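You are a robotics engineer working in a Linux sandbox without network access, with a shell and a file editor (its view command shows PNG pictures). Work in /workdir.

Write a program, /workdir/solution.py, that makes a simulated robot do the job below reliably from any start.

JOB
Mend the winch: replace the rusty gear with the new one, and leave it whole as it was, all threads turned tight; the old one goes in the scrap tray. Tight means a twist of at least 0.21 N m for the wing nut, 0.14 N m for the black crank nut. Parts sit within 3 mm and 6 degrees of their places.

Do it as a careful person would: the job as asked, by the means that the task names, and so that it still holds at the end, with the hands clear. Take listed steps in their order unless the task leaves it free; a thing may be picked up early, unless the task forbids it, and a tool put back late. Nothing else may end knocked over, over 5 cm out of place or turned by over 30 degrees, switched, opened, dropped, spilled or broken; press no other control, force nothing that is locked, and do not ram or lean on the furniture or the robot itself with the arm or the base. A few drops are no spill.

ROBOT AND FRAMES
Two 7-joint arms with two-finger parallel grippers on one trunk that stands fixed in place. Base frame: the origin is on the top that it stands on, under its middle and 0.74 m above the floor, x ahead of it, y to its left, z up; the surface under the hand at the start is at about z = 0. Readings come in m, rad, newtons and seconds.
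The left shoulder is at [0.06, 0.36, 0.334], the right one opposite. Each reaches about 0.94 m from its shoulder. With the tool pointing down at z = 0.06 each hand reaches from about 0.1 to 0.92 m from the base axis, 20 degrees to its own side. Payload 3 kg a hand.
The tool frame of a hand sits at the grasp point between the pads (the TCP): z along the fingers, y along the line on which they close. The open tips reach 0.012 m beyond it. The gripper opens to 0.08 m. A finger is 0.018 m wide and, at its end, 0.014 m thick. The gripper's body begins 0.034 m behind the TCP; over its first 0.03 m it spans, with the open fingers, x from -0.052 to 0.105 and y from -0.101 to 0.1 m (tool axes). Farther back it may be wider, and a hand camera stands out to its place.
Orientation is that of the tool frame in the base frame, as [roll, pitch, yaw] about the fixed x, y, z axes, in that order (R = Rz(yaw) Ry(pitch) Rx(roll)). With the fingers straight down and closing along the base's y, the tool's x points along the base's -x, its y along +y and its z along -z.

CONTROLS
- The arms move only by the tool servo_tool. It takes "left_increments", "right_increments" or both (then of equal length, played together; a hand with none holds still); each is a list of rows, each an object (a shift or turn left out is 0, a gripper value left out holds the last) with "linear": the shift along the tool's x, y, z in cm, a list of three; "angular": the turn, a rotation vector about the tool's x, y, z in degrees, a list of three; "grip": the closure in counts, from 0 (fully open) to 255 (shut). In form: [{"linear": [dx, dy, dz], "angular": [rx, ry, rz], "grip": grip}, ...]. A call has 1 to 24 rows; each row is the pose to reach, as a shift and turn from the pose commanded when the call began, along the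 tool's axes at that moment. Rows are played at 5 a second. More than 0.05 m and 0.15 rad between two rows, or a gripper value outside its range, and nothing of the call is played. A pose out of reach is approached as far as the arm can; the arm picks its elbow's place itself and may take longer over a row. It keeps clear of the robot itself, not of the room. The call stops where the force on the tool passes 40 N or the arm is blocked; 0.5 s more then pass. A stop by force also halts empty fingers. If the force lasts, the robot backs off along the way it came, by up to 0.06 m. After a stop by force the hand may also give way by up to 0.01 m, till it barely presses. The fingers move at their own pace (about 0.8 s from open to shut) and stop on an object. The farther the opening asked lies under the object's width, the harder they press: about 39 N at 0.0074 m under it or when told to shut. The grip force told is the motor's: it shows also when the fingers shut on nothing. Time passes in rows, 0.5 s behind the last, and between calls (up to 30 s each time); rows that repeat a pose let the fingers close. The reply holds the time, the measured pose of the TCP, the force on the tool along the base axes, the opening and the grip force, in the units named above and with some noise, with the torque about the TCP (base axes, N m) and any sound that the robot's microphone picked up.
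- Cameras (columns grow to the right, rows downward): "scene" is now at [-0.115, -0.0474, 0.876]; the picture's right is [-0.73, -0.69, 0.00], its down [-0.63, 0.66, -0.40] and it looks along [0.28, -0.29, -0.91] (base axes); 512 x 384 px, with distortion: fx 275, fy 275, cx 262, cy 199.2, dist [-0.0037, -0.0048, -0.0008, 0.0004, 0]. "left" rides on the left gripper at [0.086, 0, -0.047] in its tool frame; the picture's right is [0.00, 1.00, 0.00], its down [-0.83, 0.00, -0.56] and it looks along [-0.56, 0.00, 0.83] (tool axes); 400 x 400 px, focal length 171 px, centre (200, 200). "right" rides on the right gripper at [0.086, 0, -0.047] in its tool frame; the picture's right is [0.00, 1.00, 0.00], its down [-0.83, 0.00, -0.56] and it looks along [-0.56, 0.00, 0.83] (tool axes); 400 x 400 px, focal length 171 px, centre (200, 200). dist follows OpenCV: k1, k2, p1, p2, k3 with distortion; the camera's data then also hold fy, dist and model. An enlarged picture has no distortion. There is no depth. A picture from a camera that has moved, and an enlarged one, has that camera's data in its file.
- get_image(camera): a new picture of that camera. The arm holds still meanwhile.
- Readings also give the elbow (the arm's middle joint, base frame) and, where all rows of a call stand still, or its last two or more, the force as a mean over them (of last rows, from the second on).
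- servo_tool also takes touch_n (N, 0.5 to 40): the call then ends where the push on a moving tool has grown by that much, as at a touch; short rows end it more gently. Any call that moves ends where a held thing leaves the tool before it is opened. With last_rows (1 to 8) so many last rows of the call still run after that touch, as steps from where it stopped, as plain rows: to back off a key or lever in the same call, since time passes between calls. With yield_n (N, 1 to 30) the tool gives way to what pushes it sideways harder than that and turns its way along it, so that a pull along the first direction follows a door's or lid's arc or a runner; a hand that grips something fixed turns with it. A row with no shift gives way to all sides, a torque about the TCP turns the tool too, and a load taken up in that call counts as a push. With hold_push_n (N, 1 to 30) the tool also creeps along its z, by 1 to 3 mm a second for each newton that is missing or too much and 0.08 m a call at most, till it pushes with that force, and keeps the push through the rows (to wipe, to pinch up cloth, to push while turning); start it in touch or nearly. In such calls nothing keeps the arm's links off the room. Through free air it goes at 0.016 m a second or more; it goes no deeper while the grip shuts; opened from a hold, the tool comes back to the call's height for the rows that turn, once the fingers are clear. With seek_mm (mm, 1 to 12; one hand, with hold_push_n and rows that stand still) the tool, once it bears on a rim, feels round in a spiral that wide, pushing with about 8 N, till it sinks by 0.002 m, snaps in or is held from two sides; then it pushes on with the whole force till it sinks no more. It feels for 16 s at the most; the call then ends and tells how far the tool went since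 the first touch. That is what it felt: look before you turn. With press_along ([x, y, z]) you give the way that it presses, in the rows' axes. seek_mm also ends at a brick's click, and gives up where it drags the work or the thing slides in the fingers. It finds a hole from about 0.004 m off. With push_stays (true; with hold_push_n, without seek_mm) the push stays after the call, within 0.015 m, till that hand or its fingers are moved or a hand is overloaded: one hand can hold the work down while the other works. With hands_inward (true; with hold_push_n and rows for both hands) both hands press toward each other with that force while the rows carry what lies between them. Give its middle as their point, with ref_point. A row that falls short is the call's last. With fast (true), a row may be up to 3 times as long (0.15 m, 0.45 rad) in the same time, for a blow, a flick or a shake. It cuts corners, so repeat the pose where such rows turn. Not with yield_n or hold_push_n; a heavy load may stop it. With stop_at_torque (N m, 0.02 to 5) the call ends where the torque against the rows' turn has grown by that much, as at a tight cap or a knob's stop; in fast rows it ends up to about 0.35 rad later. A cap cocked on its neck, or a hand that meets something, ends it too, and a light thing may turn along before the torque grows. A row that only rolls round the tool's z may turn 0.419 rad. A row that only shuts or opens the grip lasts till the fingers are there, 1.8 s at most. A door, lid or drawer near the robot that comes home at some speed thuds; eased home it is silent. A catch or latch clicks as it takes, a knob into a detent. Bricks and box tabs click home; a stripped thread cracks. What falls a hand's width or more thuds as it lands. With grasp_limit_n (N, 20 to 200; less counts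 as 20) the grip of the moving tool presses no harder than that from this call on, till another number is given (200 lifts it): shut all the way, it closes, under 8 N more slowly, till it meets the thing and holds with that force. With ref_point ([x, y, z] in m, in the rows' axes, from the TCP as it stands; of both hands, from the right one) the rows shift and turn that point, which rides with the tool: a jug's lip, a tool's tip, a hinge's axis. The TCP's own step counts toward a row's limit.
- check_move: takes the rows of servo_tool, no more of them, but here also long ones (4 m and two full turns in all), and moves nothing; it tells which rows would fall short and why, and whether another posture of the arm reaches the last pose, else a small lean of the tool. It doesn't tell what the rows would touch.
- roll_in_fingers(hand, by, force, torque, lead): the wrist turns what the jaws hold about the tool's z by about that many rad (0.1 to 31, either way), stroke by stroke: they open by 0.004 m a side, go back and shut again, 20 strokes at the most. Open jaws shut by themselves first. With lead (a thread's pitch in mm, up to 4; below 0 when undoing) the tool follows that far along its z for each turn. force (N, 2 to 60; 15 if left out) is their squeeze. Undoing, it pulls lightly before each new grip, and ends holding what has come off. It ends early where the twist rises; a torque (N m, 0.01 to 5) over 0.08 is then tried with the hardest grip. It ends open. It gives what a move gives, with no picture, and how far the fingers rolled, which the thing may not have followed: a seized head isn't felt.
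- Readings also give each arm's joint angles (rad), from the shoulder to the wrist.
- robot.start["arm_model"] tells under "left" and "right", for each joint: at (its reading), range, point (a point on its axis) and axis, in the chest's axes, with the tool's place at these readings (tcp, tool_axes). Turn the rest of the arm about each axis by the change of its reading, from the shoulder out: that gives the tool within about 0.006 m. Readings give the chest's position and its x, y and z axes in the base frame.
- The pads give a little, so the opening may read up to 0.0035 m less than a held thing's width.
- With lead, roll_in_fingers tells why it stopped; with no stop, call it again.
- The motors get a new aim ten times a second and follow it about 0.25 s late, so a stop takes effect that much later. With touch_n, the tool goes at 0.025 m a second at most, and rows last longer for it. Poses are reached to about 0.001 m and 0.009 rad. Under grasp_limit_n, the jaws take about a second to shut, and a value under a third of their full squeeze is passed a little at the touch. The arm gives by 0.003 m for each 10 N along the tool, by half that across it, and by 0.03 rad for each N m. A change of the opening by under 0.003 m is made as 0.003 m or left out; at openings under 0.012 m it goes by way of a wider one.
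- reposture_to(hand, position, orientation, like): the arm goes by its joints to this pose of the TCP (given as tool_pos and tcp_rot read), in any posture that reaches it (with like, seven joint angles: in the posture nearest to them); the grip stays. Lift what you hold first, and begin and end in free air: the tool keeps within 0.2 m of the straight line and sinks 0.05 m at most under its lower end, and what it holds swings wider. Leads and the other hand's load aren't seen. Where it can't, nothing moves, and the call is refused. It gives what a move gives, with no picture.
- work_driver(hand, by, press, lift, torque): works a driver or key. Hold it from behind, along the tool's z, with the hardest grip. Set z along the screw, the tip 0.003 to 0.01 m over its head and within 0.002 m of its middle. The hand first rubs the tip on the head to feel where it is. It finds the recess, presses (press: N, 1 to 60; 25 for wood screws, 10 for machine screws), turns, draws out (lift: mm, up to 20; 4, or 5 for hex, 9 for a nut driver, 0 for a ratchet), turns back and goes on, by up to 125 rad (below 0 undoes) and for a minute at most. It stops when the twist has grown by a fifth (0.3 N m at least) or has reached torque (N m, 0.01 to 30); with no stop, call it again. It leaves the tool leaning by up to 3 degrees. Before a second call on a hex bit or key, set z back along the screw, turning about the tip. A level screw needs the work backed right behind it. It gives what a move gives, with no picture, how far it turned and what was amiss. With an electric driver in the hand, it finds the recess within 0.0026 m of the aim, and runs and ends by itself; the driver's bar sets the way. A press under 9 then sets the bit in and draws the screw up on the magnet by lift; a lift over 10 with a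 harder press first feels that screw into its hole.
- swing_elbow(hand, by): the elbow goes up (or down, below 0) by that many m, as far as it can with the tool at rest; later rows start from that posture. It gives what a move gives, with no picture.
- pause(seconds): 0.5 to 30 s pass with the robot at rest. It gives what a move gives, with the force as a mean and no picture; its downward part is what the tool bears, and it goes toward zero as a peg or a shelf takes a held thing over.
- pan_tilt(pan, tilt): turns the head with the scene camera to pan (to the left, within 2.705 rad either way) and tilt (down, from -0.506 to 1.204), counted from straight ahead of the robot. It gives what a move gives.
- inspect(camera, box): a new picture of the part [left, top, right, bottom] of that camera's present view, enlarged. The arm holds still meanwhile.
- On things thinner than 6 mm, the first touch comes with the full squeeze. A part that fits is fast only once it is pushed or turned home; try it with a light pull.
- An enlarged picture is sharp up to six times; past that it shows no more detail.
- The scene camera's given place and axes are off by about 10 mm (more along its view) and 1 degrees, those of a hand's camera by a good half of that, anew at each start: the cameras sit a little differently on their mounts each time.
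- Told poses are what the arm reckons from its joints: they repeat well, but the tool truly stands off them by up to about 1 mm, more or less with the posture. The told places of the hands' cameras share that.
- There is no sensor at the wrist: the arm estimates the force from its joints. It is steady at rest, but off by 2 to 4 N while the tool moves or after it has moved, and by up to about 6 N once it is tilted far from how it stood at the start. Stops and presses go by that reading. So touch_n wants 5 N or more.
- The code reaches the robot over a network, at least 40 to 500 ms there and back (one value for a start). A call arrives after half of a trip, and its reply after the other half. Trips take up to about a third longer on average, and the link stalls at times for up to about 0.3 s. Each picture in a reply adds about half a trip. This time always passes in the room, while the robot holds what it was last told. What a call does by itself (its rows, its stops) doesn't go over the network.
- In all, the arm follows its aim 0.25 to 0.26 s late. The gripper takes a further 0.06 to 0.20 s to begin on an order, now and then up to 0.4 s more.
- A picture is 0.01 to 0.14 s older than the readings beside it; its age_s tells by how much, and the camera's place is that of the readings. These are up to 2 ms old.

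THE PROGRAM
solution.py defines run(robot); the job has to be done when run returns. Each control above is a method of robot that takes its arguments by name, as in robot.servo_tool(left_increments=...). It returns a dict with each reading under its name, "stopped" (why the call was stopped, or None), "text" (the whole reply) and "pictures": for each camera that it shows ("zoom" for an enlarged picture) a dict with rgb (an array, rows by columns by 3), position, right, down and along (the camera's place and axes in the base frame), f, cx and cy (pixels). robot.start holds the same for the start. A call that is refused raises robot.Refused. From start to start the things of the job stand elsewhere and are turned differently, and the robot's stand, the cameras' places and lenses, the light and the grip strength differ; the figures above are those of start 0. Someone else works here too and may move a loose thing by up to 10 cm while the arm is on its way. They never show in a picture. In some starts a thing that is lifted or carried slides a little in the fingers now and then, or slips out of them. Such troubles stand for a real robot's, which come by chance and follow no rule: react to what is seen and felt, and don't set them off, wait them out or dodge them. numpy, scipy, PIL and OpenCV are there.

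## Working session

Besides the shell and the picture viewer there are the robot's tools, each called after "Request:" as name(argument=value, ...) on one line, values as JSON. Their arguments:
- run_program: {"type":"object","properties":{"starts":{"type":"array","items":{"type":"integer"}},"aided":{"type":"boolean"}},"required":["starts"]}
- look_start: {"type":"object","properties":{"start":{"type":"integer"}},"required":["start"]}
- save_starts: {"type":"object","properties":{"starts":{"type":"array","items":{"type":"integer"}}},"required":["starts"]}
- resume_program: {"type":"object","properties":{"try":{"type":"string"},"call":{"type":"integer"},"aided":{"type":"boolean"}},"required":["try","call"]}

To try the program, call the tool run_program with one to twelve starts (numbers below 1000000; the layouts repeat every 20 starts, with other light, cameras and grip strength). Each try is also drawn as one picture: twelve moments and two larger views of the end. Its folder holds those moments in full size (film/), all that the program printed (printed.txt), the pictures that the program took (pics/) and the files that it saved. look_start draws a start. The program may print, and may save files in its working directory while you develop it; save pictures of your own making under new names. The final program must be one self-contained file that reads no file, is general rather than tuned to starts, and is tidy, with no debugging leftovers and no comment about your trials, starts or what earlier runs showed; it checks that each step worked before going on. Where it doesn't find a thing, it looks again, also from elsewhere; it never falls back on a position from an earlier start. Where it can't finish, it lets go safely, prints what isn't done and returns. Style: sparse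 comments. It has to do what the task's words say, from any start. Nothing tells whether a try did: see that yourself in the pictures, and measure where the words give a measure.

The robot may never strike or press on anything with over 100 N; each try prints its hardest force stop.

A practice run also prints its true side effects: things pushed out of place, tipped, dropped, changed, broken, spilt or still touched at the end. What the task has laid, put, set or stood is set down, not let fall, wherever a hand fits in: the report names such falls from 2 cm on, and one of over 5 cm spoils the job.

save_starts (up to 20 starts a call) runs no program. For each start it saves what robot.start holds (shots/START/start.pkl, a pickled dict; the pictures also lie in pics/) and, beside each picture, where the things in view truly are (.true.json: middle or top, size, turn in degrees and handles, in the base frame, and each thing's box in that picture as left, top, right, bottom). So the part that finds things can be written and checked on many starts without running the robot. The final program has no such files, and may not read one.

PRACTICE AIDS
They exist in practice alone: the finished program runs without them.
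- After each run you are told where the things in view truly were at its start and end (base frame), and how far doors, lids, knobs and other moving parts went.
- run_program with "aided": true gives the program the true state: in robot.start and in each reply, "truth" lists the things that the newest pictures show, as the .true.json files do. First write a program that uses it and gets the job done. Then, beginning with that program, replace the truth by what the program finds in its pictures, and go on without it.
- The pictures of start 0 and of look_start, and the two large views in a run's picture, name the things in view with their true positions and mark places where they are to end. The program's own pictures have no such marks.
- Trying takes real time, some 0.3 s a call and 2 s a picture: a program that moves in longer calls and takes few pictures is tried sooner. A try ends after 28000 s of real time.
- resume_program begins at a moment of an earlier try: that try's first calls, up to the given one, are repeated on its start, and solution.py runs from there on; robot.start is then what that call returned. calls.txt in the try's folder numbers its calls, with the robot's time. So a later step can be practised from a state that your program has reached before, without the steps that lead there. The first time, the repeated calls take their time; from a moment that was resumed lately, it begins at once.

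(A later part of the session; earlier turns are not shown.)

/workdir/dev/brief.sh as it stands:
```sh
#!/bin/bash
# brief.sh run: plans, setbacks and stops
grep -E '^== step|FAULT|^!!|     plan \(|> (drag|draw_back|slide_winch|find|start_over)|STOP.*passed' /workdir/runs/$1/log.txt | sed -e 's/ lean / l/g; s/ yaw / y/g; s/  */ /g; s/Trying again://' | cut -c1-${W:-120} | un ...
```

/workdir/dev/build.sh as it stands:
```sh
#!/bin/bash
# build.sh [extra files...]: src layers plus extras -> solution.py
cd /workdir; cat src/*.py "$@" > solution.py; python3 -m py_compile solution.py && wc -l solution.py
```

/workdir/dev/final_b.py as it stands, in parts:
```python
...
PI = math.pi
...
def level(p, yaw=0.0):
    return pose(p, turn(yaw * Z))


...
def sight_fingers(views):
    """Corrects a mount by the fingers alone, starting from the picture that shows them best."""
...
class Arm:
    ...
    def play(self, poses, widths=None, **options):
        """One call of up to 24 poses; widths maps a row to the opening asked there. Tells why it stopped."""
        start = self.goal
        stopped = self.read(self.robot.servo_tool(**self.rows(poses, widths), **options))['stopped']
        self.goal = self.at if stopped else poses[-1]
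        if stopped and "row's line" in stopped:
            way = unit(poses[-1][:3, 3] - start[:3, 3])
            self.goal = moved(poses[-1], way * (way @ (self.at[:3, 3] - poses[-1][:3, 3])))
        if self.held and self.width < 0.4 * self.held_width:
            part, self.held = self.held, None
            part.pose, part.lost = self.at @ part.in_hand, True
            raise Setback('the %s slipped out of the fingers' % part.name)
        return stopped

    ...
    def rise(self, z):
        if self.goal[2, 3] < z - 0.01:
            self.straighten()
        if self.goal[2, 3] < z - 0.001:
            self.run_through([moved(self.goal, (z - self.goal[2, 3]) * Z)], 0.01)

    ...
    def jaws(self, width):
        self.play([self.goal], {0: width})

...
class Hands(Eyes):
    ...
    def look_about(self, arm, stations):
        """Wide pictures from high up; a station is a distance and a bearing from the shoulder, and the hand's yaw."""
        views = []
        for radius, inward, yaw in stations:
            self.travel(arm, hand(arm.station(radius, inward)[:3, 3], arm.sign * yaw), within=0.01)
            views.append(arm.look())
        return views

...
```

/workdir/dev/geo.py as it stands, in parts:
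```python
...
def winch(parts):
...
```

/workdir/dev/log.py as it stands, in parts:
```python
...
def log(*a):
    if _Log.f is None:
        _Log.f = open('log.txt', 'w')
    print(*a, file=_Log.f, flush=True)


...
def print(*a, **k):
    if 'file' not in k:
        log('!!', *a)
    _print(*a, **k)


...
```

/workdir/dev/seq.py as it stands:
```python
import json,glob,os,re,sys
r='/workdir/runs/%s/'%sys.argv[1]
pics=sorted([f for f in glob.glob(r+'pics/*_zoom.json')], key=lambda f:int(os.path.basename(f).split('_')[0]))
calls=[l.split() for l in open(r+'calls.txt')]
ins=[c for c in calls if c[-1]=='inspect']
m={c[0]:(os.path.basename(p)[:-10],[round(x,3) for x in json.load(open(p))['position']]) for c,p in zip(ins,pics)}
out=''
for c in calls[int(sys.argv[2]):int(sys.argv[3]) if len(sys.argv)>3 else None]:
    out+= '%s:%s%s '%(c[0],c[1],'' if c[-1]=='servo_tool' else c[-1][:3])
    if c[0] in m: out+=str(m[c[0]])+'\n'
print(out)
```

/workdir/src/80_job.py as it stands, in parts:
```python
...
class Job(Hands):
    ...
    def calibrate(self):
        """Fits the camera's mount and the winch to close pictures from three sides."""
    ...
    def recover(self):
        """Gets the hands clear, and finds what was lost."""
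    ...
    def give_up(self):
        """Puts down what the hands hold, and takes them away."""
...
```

View /tmp/m.png

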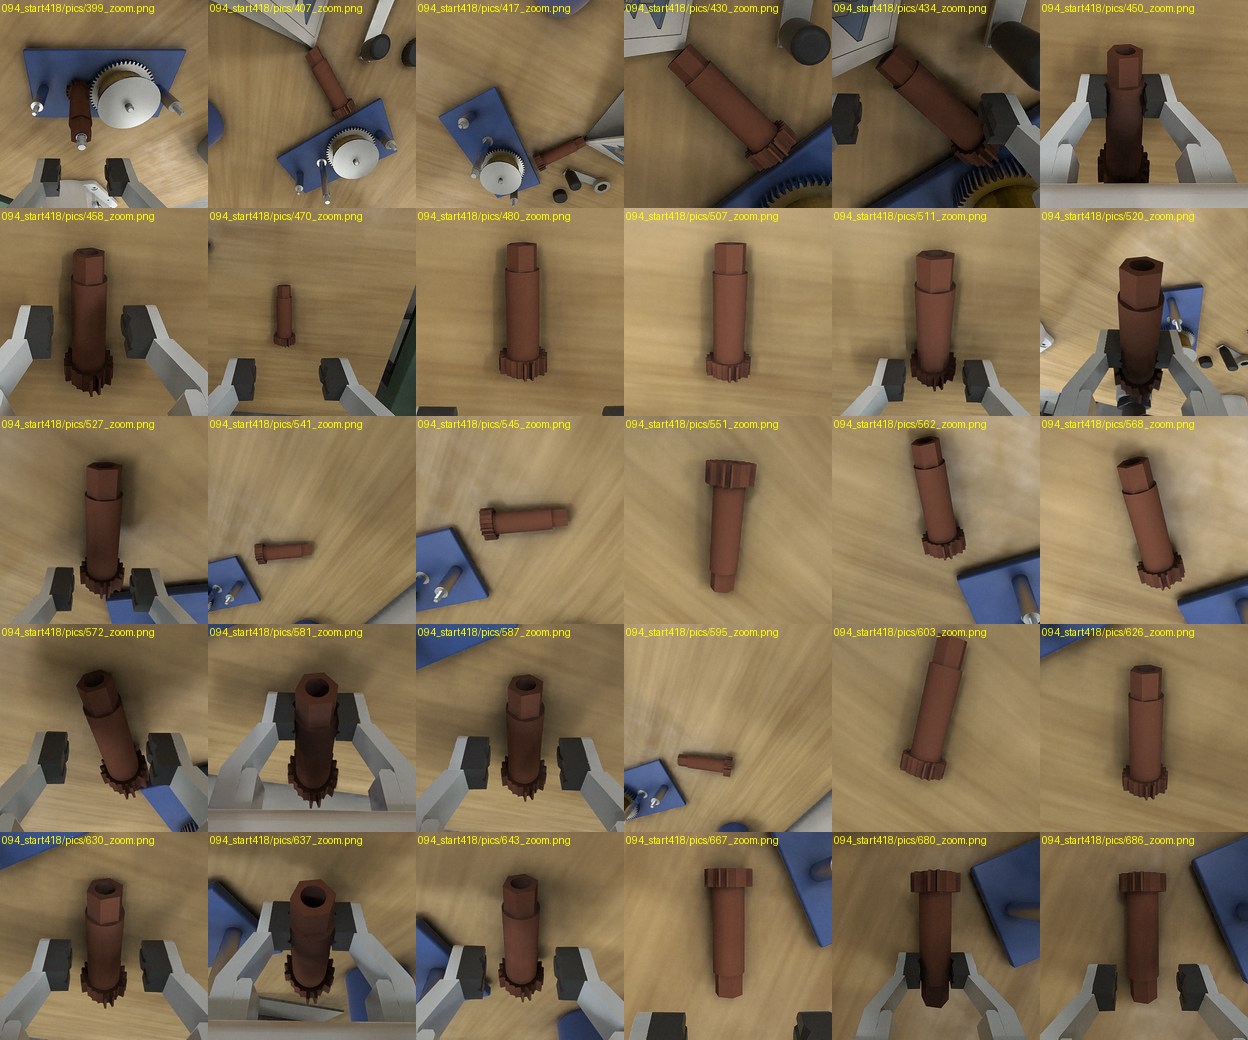

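```bash
cd /workdir && cat dev/resume.py /tmp/x_late.py; cat dev/off.py; python3 - <<'E'
import sys; sys.path.insert(0,'dev')
from off import *
E
W=150 dev/brief.sh 093_start358 | sed -n 1,40p
```

```text
"""resume.py run step [extras...]: builds a solution that goes on from that step; prints the call to resume at."""
import sys, re, subprocess
run, step = sys.argv[1], int(sys.argv[2])
call = int(re.search(r'== step %d .*after call (\d+)' % step, open('/workdir/runs/%s/log.txt' % run).read())[1])
open('/tmp/resume_tail.py', 'w').write('\nRESUME = (%r, %d, %d)\n' % (open('/workdir/runs/%s/job%02d.bin' % (run, step), 'rb').read(), step, call))
subprocess.run(['/workdir/dev/build.sh', 'dev/log.py', '/tmp/resume_tail.py'] + sys.argv[3:])
print('resume', run, 'call', call)

_ri = _resumed_init


def _resumed_init(self, robot):
    _ri(self, robot)
    for arm in self.arms:
        arm.rest()
        arm.goal = arm.at
    LATE(self)
"""Offline helpers: the sources without a robot."""
import glob, json, time, pickle
from PIL import Image
for _f in sorted(glob.glob('/workdir/src/*.py')):
    exec(compile(open(_f).read(), _f, 'exec'))
np.set_printoptions(precision=3, suppress=True, linewidth=200)
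def load(p):
    d = json.load(open(p + '.json')); d['rgb'] = np.array(Image.open(p + '.png').convert('RGB'))
    return View(d)
class Fake:
    start = pickle.load(open(sorted(glob.glob('/workdir/shots/*/start.pkl'))[0], 'rb'))
    Refused = ValueError
def pp(T):
    return '[%.1f %.1f %.1f] yaw %.1f lean %.1f' % (*(T[:3, 3] * 1000), math.degrees(heading(T)), math.degrees(lean(T)))
def state(run, step):
    import io, zlib
    class U(pickle.Unpickler):
        def persistent_load(self, n):
            return globals()[n]
    job = U(io.BytesIO(zlib.decompress(open('/workdir/runs/%s/job%02d.bin' % (run, step), 'rb').read()))).load()
    job.make_way = lambda *a: None
    for arm in job.arms:
        arm.reaches = lambda poses: True
    return job
== step 1 survey after call 0
== step 2 make_room after call 36
> slide_winch 
plan ('left', '[83.0 0.0 59.0] y180.0 l28.6', '[258.3 105.7 -0.0] y46.9 l0.0')
== step 3 outer after call 59
== step 4 take_off black nut after call 80
plan ('right', '[0.0 0.0 15.5] y0.0 l0.0', '[210.0 -60.0 0.0] y120.0 l0.0')
== step 5 take_off crank after call 125
plan ('right', '[0.0 0.0 18.5] y0.0 l0.0', '[270.0 -80.0 0.0] y0.0 l0.0')
== step 6 take_off wing nut after call 142
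plan ('right', '[0.0 0.0 24.0] y0.0 l0.0', '[350.0 -680.0 0.0] y0.0 l0.0')
== step 7 take_off wing nut after call 222
plan ('right', '[0.0 0.0 24.0] y0.0 l0.0', '[250.0 -740.0 0.0] y-30.0 l0.0')
== step 8 take_off cover plate after call 310
plan ('right', '[-30.0 0.0 15.5] y0.0 l0.0', '[370.0 -600.0 0.0] y0.0 l0.0')
== step 9 scrap after call 337
plan ('right', '[0.0 0.0 85.0] y90.0 l0.0', '[330.0 40.0 0.0] y-90.0 l0.0')
plan ('right', '[-1.1 -0.6 87.3] y-150.0 l18.9', '[198.3 -565.0 4.0] y97.6 l0.0')
== step 10 put_on new gear after call 397
plan ('left', '[2.2 0.6 87.7] y-165.0 l25.8', '[290.0 -140.0 0.0] y120.0 l0.0')
plan ('right', '[0.0 0.0 85.0] y-90.0 l0.0', '[275.7 121.5 12.0] y-131.8 l0.0')
== step 11 put_on cover plate after call 510
plan ('right', '[-30.0 0.0 15.5] y0.0 l0.0', '[256.3 100.4 54.0] y46.3 l0.0')
== step 12 screw_on wing nut after call 541
plan ('right', '[0.0 0.0 24.0] y0.0 l0.0', '[204.2 45.4 58.0] y46.5 l0.0')
!! The wing nut is tight: 0.50 N m.
== step 13 screw_on wing nut after call 670
plan ('right', '[0.0 0.0 24.0] y0.0 l0.0', '[309.0 156.4 58.0] y46.4 l0.0')
!! The wing nut is tight: 0.65 N m.
== step 14 put_on crank after call 765
plan ('right', '[0.0 0.0 18.5] y0.0 l0.0', '[276.3 122.1 83.5] y48.2 l0.0')
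== step 15 screw_on black nut after call 795
plan ('right', '[0.0 0.0 15.5] y0.0 l0.0', '[275.5 121.5 100.0] y106.5 l0.0')
!! The black nut is tight: 0.44 N m.
== step 16 put_back after call 871
> slide_winch 
plan ('left', '[83.0 0.0 59.0] y180.0 l28.6', '[120.8 -144.3 -0.0] y-7.6 l0.0')
== step 17 make_way after call 899
!! The winch is mended.
!! steps 17
```

```bash
cd /workdir && cat > /tmp/x_418.py <<'F'


def LATE(job):
    part = job.old
    job.winch.give_up(part)
    part.pose, part.lost = level([0.33, 0.02, 0.05], 0), True
    for arm in job.arms:
        arm.jaws(0.04)
        arm.rise(0.2)
    for arm in job.arms[::-1]:
        job.arm = arm
        try:
            job.calibrate()
        except (KeyError, Setback) as e:
            log('calib', repr(e), arm.mount.error * 1000)
    job.recover()
F
python3 dev/resume.py 093_start358 9 /tmp/x_late.py /tmp/x_418.py
```

```text
2306 solution.py
resume 093_start358 call 337
```

Request:
resume_program(try="094_start418", call=359, aided=true)

```text
start 418: the program ran to its end; ended at 915 s after 99 calls; force stops 0; side effects: none; picture: runs/095_start418/film.png
truly, at the start (base frame, m): winch frame middle [0.121, -0.142, 0.055], turned -10.0 degrees; new gear middle [0.236, -0.359, 0.044], turned 143.0 degrees; winch cover plate middle [0.121, -0.142, 0.06], turned -10.0 degrees; winch crank middle [0.156, -0.113, 0.106], turned -10.0 degrees; wing nut middle [0.046, -0.128, 0.067], turned -10.0 degrees; black crank nut middle [0.15, -0.148, 0.108], turned -10.0 degrees; leaflet middle [0.413, -0.246, 0.133], turned -95.0 degrees; oil can middle [0.48, 0.13, 0.093], turned -75.0 degrees; wire brush middle [0.47, -0.77, 0.02], turned -98.0 degrees; scrap tray middle [0.181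, -0.546, 0.018], turned -83.0 degrees
truly, at the end (base frame, m): winch frame middle [0.256, 0.102, 0.055], turned 47.0 degrees; new gear middle [0.236, -0.359, 0.044], turned 143.0 degrees; winch cover plate middle [0.371, -0.6, 0.006], turned 0.0 degrees; winch crank middle [0.27, -0.085, 0.024], turned 0.0 degrees; black crank nut middle [0.211, -0.059, 0.008], turned -41.0 degrees; rusty gear middle [0.304, 0.002, 0.012], turned -128.0 degrees; oil can middle [0.48, 0.13, 0.093], turned -75.0 degrees; leaflet middle [0.413, -0.246, 0.133], turned -95.0 degrees
bot))
    ~~~~^^^^^^^^^^^^^^^
  File "solution.py", line 2055, in run
    job = Job(robot)
  File "solution.py", line 2290, in _resumed_init
    LATE(self)
    ~~~~^^^^^^
  File "solution.py", line 2306, in LATE
    job.recover()
    ~~~~~~~~~~~^^
  File "solution.py", line 2185, in outer
    r = inner(self, *a, **k)
  File "solution.py", line 2028, in recover
    self.find(thing)
    ~~~~~~~~~^^^^^^^
  File "solution.py", line 2185, in outer
    r = inner(self, *a, **k)
  File "solution.py", line 1447, in find
    raise Stuck('the %s is lost' % thing.name)
<run_path>.Stuck: the winch is lost

steps 0
```

```bash
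cd /workdir && head -40 runs/095_start418/log.txt | sed 's/servo_tool //' | cut -c1-170
```

```text
  #340 right=1 t760 [309.9 74.6 199.4] yaw 105.1 lean 0.2 f[ 1.  0. -1.] tq -0.01 w 40.1 q3 0.69 q7 -0.73 q2 0.07 ey -0.28
  #341 left_=1 t761 [405.7 413.0 329.3] yaw -36.2 lean 0.3 f[-1. -0. -0.] tq -0.11 w 39.8 q3 0.04 q7 -0.81 q2 -0.62 ey 0.33
   > calibrate
  #342 right=7 t763 [308.3 -96.4 253.8] yaw 91.6 lean 0.4 f[ 1.  1. -0.] tq 0.09 w 40.1 q3 0.47 q7 -1.01 q2 -0.52 ey -0.36
  #343 swing_elbow hand=right by=0.2 t764 [308.5 -96.0 253.7] yaw 91.7 lean 0.2 f[ 1.  1. -0.] tq 0.12 w 40.1 q3 0.32 q7 -0.93 q2 -0.49 ey -0.38
        T winch frame [0.256, 0.102, 0.055] y47.0 t0 z0.0
        T new gear [0.236, -0.359, 0.044] y143.0 t0 z0.0
        T winch cover plate [0.371, -0.6, 0.006] y0.0 t0 z0.0
        T winch crank [0.27, -0.085, 0.024] y0.0 t0 z0.0
        T wing nut [0.25, -0.74, 0.01] y-29.0 t0 z0.0
        T black crank nut [0.211, -0.059, 0.008] y-41.0 t0 z0.0
  #344 right=6 t766 [360.2 -247.5 282.6] yaw 65.6 lean 0.2 f[-0.  1. -1.] tq 0.09 w 40.1 q3 0.13 q7 -0.86 q2 -0.68 ey -0.38
  #345 right=8 t769 [364.2 -458.1 275.1] yaw 26.9 lean 0.1 f[ 1.  1. -0.] tq 0.03 w 40.1 q3 -0.12 q7 -0.71 q2 -0.67 ey -0.34
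  #346 right=8 t771 [303.9 -609.9 332.5] yaw -0.9 lean 0.2 f[ 0.  2. -0.] tq -0.01 w 40.1 q3 -0.25 q7 -0.63 q2 -0.65 ey -0.31
  #347 left_=24 t776 [336.4 198.4 152.5] yaw -137.4 lean 0.3 f[-0. -1.  1.] tq -0.12 w 39.8 q3 0.04 q7 -1.88 q2 -0.32 ey 0.37
  #348 left_=8 t779 [256.0 100.0 149.5] yaw 164.5 lean 0.4 f[ 0. -1. -0.] tq 0.03 w 39.8 q3 0.05 q7 -2.50 q2 -0.29 ey 0.37
  #350 inspect camer=left box=[54, 77, 351, 374]
        T rusty gear [0.304, 0.002, 0.012] y-128.0 t94 z-0.008
        T scrap tray [0.181, -0.546, 0.018] y-83.0 t0 z0.0
     match n564 [264.2 98.4 0.0] yaw 47.1 lean 0.0 q 0.63 (0.3s)
  #351 left_=14 t784 [264.5 98.5 149.4] yaw -96.9 lean 0.1 f[-1. -1. -0.] tq 0.06 w 39.8 q3 0.39 q7 -0.95 q2 -0.29 ey 0.34
  #353 inspect camer=left box=[41, 52, 363, 374]
     match n564 [260.3 109.2 0.0] yaw 46.3 lean 0.0 q 0.55 (0.2s)
  #354 left_=14 t788 [260.6 109.2 149.4] yaw 1.1 lean 0.2 f[-0. -1. -0.] tq -0.21 w 39.8 q3 0.69 q7 0.59 q2 -0.37 ey 0.33
  #355 swing_elbow hand=left by=0.2 t790 [260.5 109.1 149.4] yaw 0.9 lean 0.2 f[ 1. -2.  1.] tq -0.20 w 39.8 q3 0.49 q7 0.69 q2 -0.33 ey 0.34
  #357 inspect camer=left box=[44, 57, 361, 374]
     match n564 [249.2 105.1 0.0] yaw 46.4 lean 0.0 q 0.57 (0.2s)
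calib Setback('the winch has moved') [ -1.51  -8.28 -12.02   4.86  -9.86  -5.71]
   > calibrate
  #358 left_=3 t792 [317.3 170.4 148.9] yaw -8.5 lean 0.1 f[-1. -1.  2.] tq -0.26 w 39.8 q3 0.31 q7 0.34 q2 -0.32 ey 0.35
  #359 left_=4 t794 [360.9 250.9 149.6] yaw -16.3 lean 0.2 f[ 1. -1.  0.] tq 0.04 w 39.8 q3 0.13 q7 0.00 q2 -0.31 ey 0.35
  #360 left_=4 t795 [378.7 336.2 187.1] yaw -25.0 lean 0.1 f[-1. -0.  2.] tq 0.02 w 39.8 q3 -0.05 q7 -0.34 q2 -0.45 ey 0.37
  #361 left_=6 t797 [405.8 412.5 329.5] yaw -36.3 lean 0.3 f[-0. -2. -2.] tq -0.15 w 39.8 q3 -0.19 q7 -0.68 q2 -0.63 ey 0.38
  #362 right=24 t802 [320.0 -172.4 212.1] yaw 25.5 lean 0.5 f[1. 0. 0.] tq 0.06 w 40.1 q3 0.45 q7 -0.05 q2 -0.56 ey -0.35
  #363 right=16 t806 [249.0 105.9 149.4] yaw 15.4 lean 0.3 f[ 1.  0. -1.] tq 0.02 w 40.1 q3 0.81 q7 1.15 q2 0.25 ey -0.26
  #364 swing_elbow hand=right by=0.2 t808 [249.2 105.7 149.7] yaw 15.4 lean 0.2 f[ 1.  1. -1.] tq 0.13 w 40.1 q3 0.47 q7 1.03 q2 0.19 ey -0.25
  #366 inspect camer=right box=[59, 45, 370, 356]
     match n564 [247.8 97.7 0.0] yaw 46.3 lean 0.0 q 0.48 (0.2s)
  #367 right=14 t813 [248.3 98.4 149.9] yaw 113.0 lean 0.3 f[-0.  1. -1.] tq -0.04 w 40.1 q3 0.65 q7 -0.63 q2 0.19 ey -0.25
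  #369 inspect camer=right box=[75, 77, 354, 356]
```

```bash
cd /workdir && grep -n -A22 '^class Mount' src/30_vision.py; grep -n -A16 '^def sight_fingers' src/*.py
```

```text
26:class Mount:
27-    """Where a hand's camera sits on its tool: as told, and the measured correction."""
28-
29-    def __init__(self, told):
30-        self.told, self.error = told, np.zeros(6)
31-
32-    def true(self):
33-        return self.told @ pose(self.error[:3], turn(self.error[3:]))
34-
35-
36-def camera_pose(picture):
37-    axes = np.c_[picture['right'], picture['down'], picture['along']]
38-    return pose(picture['position'], Rotation.from_matrix(axes).as_matrix())
39-
40-
41-class View:
42-    """A picture with its camera; for a hand's camera also the tool's pose and its fingers."""
43-
44-    def __init__(self, picture, mount=None, width=None, place=None):
45-        self.rgb = np.ascontiguousarray(picture['rgb'][:, :, :3])
46-        self.image = cv2.GaussianBlur(self.rgb.astype(np.float32), (0, 0), 0.8)
47-        self.size, self.colours = np.array(self.rgb.shape[1::-1]), colours(self.image)
48-        self.f, self.centre = picture['f'], np.array([picture['cx'], picture['cy']])
src/30_vision.py:217:def sight_fingers(views):
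src/30_vision.py-218-    """Corrects a mount by the fingers alone, starting from the picture that shows them best."""
src/30_vision.py-219-    mount, found = views[0].mount, []
src/30_vision.py-220-    for view in views:
src/30_vision.py-221-        mount.error = np.zeros(6)
src/30_vision.py-222-        axes = view.camera()[:3, :3]
src/30_vision.py-223-        for span, step in ((0.009, 0.0015), (0.002, 0.0005)):
src/30_vision.py-224-            shifts = grid(span, step, axes.T * [[1.5], [1.5], [3]])
src/30_vision.py-225-            T = search([view], view.fingers, [view.tool], shifts, 1.5 * step)[0][1]
src/30_vision.py-226-            mount.error[:3] -= axes.T @ (T[:3, 3] - view.tool[:3, 3])
src/30_vision.py-227-        fit([view], None, np.eye(4), np.ones(6), mount=mount)
src/30_vision.py-228-        found.append((sum(support([each], each.fingers, each.tool) for each in views), mount.error))
src/30_vision.py-229-    mount.error = max(found, key=lambda entry: entry[0])[1]
src/30_vision.py-230-    fit(views, None, np.eye(4), np.ones(6), mount=mount, reaches=(2, 1.5))
src/30_vision.py-231-
src/30_vision.py-232-
src/30_vision.py-233-def reconcile(views, shape, poses):
```

```bash
cd /workdir && cat > /tmp/x_418.py <<'F'


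def LATE(job):
    part = job.old
    job.winch.give_up(part)
    part.pose, part.lost = level([0.33, 0.02, 0.05], 0), True
    for arm in job.arms:
        arm.jaws(0.08)
        arm.rise(0.2)
    for arm in job.arms[::-1]:
        sight_fingers(job.look_about(arm, [(0.36, 0.8, PI / 2), (0.34, -0.15, -1.0)]))
        log('mount', arm.mount.error * 1000)
    try:
        job.calibrate()
    except (KeyError, Setback) as e:
        log('calib', repr(e), job.arm.mount.error * 1000)
    job.recover()
F
python3 dev/resume.py 093_start358 9 /tmp/x_late.py /tmp/x_418.py
```

```text
2307 solution.py
resume 093_start358 call 337
```

Request:
resume_program(try="094_start418", call=359, aided=true)

```text
start 418: the program ran to its end; ended at 1990 s after 785 calls; force stops 0; side effects: none; picture: runs/096_start418/film.png
truly, at the start (base frame, m): winch frame middle [0.121, -0.142, 0.055], turned -10.0 degrees; new gear middle [0.236, -0.359, 0.044], turned 143.0 degrees; winch cover plate middle [0.121, -0.142, 0.06], turned -10.0 degrees; winch crank middle [0.156, -0.113, 0.106], turned -10.0 degrees; wing nut middle [0.046, -0.128, 0.067], turned -10.0 degrees; black crank nut middle [0.15, -0.148, 0.108], turned -10.0 degrees; leaflet middle [0.413, -0.246, 0.133], turned -95.0 degrees; oil can middle [0.48, 0.13, 0.093], turned -75.0 degrees; wire brush middle [0.47, -0.77, 0.02], turned -98.0 degrees; scrap tray middle [0.181, -0.546, 0.018], turned -83.0 degrees
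truly, at the end (base frame, m): winch frame middle [0.127, -0.143, 0.055], turned -8.0 degrees; new gear middle [0.156, -0.148, 0.056], turned 113.0 degrees; winch cover plate middle [0.128, -0.142, 0.06], turned -8.0 degrees; winch crank middle [0.161, -0.113, 0.106], turned -8.0 degrees; wing nut middle [0.052, -0.132, 0.067], turned 37.0 degrees; wing nut middle [0.203, -0.154, 0.067], turned 124.0 degrees; black crank nut middle [0.156, -0.147, 0.108], turned -14.0 degrees; rusty gear middle [0.198, -0.566, 0.048], turned -23.0 degrees; winch scrap top [0.181, -0.546, 0.004], turned -83.0 degrees; scrap tray middle [0.181, -0.546, 0.018], turned -83.0 degrees; wire brush middle [0.47, -0.77, 0.02], turned -98.0 degrees; oil can middle [0.48, 0.13, 0.093], turned -75.0 degrees
Trying again: the scrap tray is hard to reach
Trying again: the rusty gear is not where it was
Trying again: the scrap tray is hard to reach
Trying again: the scrap tray is hard to reach
The wing nut is tight: 0.63 N m.
The wing nut is tight: 0.46 N m.
Trying again: the crank is not where it was
The black nut is tight: 0.62 N m.
The winch is mended.
steps 17
```

```bash
cd /workdir && awk '/== step 9/{f=1} /== step 10/{f=0} f' runs/096_start418/log.txt | grep -E '^!!|plan|> (park|set_down|choose|drag|find)|check_move|T rusty' | sed -e 's/right hand would fall short://; s/left hand would fall short://; s/ lean / l/g; s/ yaw / y/g; s/  */ /g' | cut -c1-165 | awk '{k=$0; if ($2=="check_move") {n++; if (n<=2) print} else {if (n>2) print "   ... " n " checks"; n=0; print}}'
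```

```text
 > choose rusty gear 
 plan None
 > choose rusty gear 
 plan None
 > park rusty gear 
 > choose rusty gear 
 plan None
 > choose rusty gear 
 plan None
 > choose rusty gear 
 #394 check_move left_=22 row 19 (row 19: the arm would meet the robot's body; short by 0.079 m and 0.14 rad; another posture of the arm reaches the last pose
 plan None
 > drag rusty gear
 > plan_slide 
 #395 check_move left_=22 every row is in reach
 plan ('left', '[-25.0 0.0 52.0] y180.0 l22.9', '[256.9 151.2 0.0] y46.6 l0.0')
!! Trying again: the scrap tray is hard to reach
 > choose rusty gear 
 plan None
 > choose rusty gear 
 plan None
 > park rusty gear 
 > choose rusty gear 
 plan None
 > choose rusty gear 
 plan None
 > choose rusty gear 
 plan ('left', '[-0.4 2.7 61.5] y-57.6 l101.7', '[395.8 332.5 15.2] y-53.9 l93.4')
 > set_down left 
 T rusty gear [0.365, 0.301, 0.169] y158.0 t94 z0.147
 T rusty gear [0.364, 0.299, 0.012] y158.0 t94 z-0.01
 T rusty gear [0.363, 0.3, 0.012] y157.0 t94 z-0.008
!! Trying again: the rusty gear is not where it was
 > find rusty gear
 > choose rusty gear 
 #462 check_move right=22 row 9, 10, 11, 22 (row 9: the arm would meet the other arm; short by 0.005 m and 0.017 rad; another posture of the arm reaches the 
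 #463 check_move right=22 row 9, 10, 11, 22 (row 9: the arm would meet the other arm; short by 0.005 m and 0.017 rad; another posture of the arm reaches the 
 plan None
 > choose rusty gear 
 #464 check_move right=22 row 9, 10, 11, 22 (row 9: the arm would meet the other arm; short by 0.005 m and 0.017 rad; another posture of the arm reaches the 
 #465 check_move right=22 row 9, 10, 11, 22 (row 9: the arm would meet the other arm; short by 0.005 m and 0.017 rad; another posture of the arm reaches the 
 plan None
 > park rusty gear 
 > choose rusty gear 
 plan None
 > choose rusty gear 
 #466 check_move left_=22 every row is in reach
 plan ('left', '[-0.4 1.4 61.9] y-76.0 l93.5', '[402.9 346.1 15.3] y-67.5 l93.5')
 > set_down left 
 T rusty gear [0.368, 0.32, 0.04] y127.0 t91 z0.02
 T rusty gear [0.368, 0.319, 0.014] y128.0 t93 z-0.008
 T rusty gear [0.367, 0.32, 0.012] y128.0 t94 z-0.008
!! Trying again: the scrap tray is hard to reach
 > choose rusty gear 
 #496 check_move right=22 row 9, 10, 11, 19, 22 (row 9: the arm would meet the other arm; short by 0.036 m and 0.087 rad; another posture of the arm reaches 
 #497 check_move right=22 row 9, 10, 11, 18, 19, 20, 21, 22 (row 9: the arm would meet the other arm; short by 0.034 m and 0.035 rad; another posture of the 
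   ... 4 checks
 plan None
 > choose rusty gear 
 #500 check_move right=22 row 9, 10, 11, 19, 22 (row 9: the arm would meet the other arm; short by 0.036 m and 0.087 rad; another posture of the arm reaches 
 #501 check_move right=22 row 9, 10, 11, 18, 19, 20, 21, 22 (row 9: the arm would meet the other arm; short by 0.034 m and 0.035 rad; another posture of the 
   ... 4 checks
 plan None
 > park rusty gear 
 > choose rusty gear 
 #504 check_move right=22 every row is in reach
 plan ('right', '[-1.2 4.2 61.8] y105.5 l64.4', '[217.4 5.3 3.6] y-68.7 l15.7')
 > set_down right 
 T rusty gear [0.329, 0.241, 0.087] y120.0 t74 z0.057
 T rusty gear [0.207, -0.001, 0.073] y104.0 t15 z0.026
 T rusty gear [0.207, -0.002, 0.046] y104.0 t15 z-0.001
 T rusty gear [0.217, 0.006, 0.044] y101.0 t0 z0.0
!! Trying again: the scrap tray is hard to reach
 > choose rusty gear 
 #540 check_move right=22 row 19, 20, 21, 22 (row 19: joint 2, 4 at its end (1 is at the shoulder); short by 0.023 m and 0.07 rad; another posture of the arm
 #541 check_move right=22 row 19, 20, 21, 22 (row 19: joint 4 at its end (1 is at the shoulder); short by 0.029 m and 0.07 rad; another posture of the arm re
   ... 10 checks
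 plan None
 > choose rusty gear 
 plan ('right', '[-1.1 0.6 87.3] y150.0 l18.9', '[198.3 -565.0 4.0] y157.6 l0.0')
 T rusty gear [0.199, -0.564, 0.096] y-22.0 t0 z0.052
 > set_down right 
 T rusty gear [0.199, -0.565, 0.074] y-23.0 t0 z0.031
 T rusty gear [0.198, -0.566, 0.048] y-23.0 t0 z0.004
```

```bash
cd /workdir && n=$(wc -l < runs/094_start405/calls.txt); python3 dev/seq.py 094_start405 615 830 | sed -E 's/([0-9]+):[0-9.]+che //g; s/[0-9]+:[0-9.]+pau //g' | cut -c1-250; awk '/== step 9/{f=1} /== step 10/{f=0} f' runs/096_start418/log.txt | grep -B12 -m1 'not where it was' | cut -c1-170
```

```text
616:1216.3 617:1221.8 618:1222.8 619:1224.0 620:1224.9 621:1225.9 622:1227.2 623:1232.6 624:1233.7 625:1234.8 626:1235.7 627:1236.5 628:1238.4 629:1243.2 631:1244.5ins ('686', [0.253, -0.053, 0.094])
632:1246.3 633:1249.1 634:1250.2 635:1251.2 637:1252.5ins ('692', [0.254, -0.054, 0.094])
638:1253.9 639:1255.4 640:1256.3 641:1257.6 643:1258.8ins ('698', [0.256, -0.053, 0.182])
644:1260.0 645:1264.3 647:1265.6ins ('702', [0.255, -0.053, 0.09])
648:1266.8 649:1269.1 650:1270.6 651:1272.1 652:1273.0 653:1276.0 655:1277.3ins ('710', [0.331, 0.081, 0.197])
656:1278.8 658:1280.1ins ('713', [0.331, 0.081, 0.197])
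659:1282.3 660:1283.5 661:1285.3 662:1290.8 663:1291.6 664:1292.8 665:1293.6 666:1294.6 667:1295.9 668:1301.3 669:1302.2 670:1303.4 671:1304.2 672:1305.1 673:1306.4 674:1311.8 675:1312.7 676:1314.0 677:1314.8 678:1315.9 679:1317.2 680:1322.6 681:1323
695:1346.8 696:1349.7 697:1350.8 698:1351.6 700:1352.9ins ('756', [0.252, -0.053, 0.094])
701:1354.2 702:1355.7 703:1356.5 704:1357.8 706:1359.1ins ('762', [0.255, -0.052, 0.182])
707:1360.3 708:1364.6 710:1365.9ins ('766', [0.254, -0.052, 0.091])
711:1367.1 712:1369.4 713:1371.0 714:1372.4 715:1373.3 716:1376.3 718:1377.6ins ('775', [0.33, 0.081, 0.198])
719:1379.2 721:1380.5ins ('778', [0.33, 0.081, 0.198])
722:1382.7 723:1383.9 724:1385.9 725:1391.4 726:1392.3 727:1393.4 728:1394.4 729:1395.2 730:1396.7 731:1402.1 732:1402.9 733:1404.1 734:1405.1 735:1406.0 736:1407.2 737:1412.7 738:1413.5 739:1414.8 740:1415.7 741:1416.8 742:1418.1 743:1423.6 744:1424
758:1448.8 759:1451.5 760:1453.0 761:1454.0 763:1455.3ins ('821', [0.254, -0.054, 0.094])
764:1456.7 765:1458.3 766:1459.2 767:1460.5 769:1461.8ins ('827', [0.253, -0.053, 0.182])
770:1462.9 771:1467.2 773:1468.5ins ('831', [0.253, -0.054, 0.091])
774:1469.7 775:1471.9 776:1473.5 777:1475.0 778:1475.9 779:1479.0 781:1480.2ins ('839', [0.33, 0.081, 0.198])
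782:1481.8 784:1483.2ins ('842', [0.33, 0.081, 0.198])
785:1485.4 786:1486.6 787:1488.6 788:1494.0 789:1494.9 790:1496.1 791:1497.0 792:1497.8 793:1499.0 794:1504.5 795:1505.4 796:1506.6 797:1507.4 798:1508.3 799:1509.6 800:1515.1 801:1515.9 802:1517.2 803:1518.1 804:1519.2 805:1520.3 806:1525.8 807:1526
814:1535.0 815:1537.5 817:1538.8ins ('876', [0.286, 0.037, 0.182])
818:1539.8 819:1544.3 821:1545.7ins ('880', [0.285, 0.038, 0.088])
822:1546.7 823:1548.9 824:1550.5 825:1551.9 826:1554.8 827:1556.0swi 829:1557.3ins ('888', [0.417, 0.194, 0.196])
830:1558.9 
        SLID? rusty gear [ 0.5 -4.   0.3] tilt 94 vs 93.1
  #438 servo_tool left_=18 touch=12 t927 [357.0 284.3 33.4] yaw -114.0 lean 8.5 f[-2.  0. -2.] tq 0.05 w 20.1 q3 -0.48 q7 -2.75 q2 0.25 ey 0.27
        SLID? rusty gear [-0.2 -4.4  0. ] tilt 94 vs 93.4
  #439 servo_tool left_=8 touch=6 t929 [357.0 283.9 14.0] yaw -114.0 lean 8.5 f[ 1. -2. -2.] tq 0.05 w 20.1 q3 -0.41 q7 -2.89 q2 0.34 ey 0.25 STOP row 8 (left hand): touc
        SLID? rusty gear [-0.7 -4.1  0.7] tilt 94 vs 93.4
        T rusty gear [0.364, 0.299, 0.012] y158.0 t94 z-0.01
  #440 servo_tool left_=1 t930 [357.1 283.9 14.2] yaw -114.0 lean 8.5 f[ 1. -1. -0.] tq 0.07 w 34.3 q3 -0.41 q7 -2.89 q2 0.34 ey 0.25
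  #441 servo_tool left_=1 t930 [356.7 284.2 44.1] yaw -114.0 lean 8.5 f[-1. -1. -1.] tq -0.14 w 34.3 q3 -0.50 q7 -2.66 q2 0.19 ey 0.28
  #443 inspect camer=left box=[140, 94, 346, 300]
        T rusty gear [0.363, 0.3, 0.012] y157.0 t94 z-0.008
     match n228 [395.9 329.9 15.1] yaw -55.6 lean 93.9 q 0.23 (0.2s)
     match n228 [373.0 306.7 15.2] yaw -53.4 lean 93.7 q 0.20 (0.1s)
!! Trying again: the rusty gear is not where it was
```

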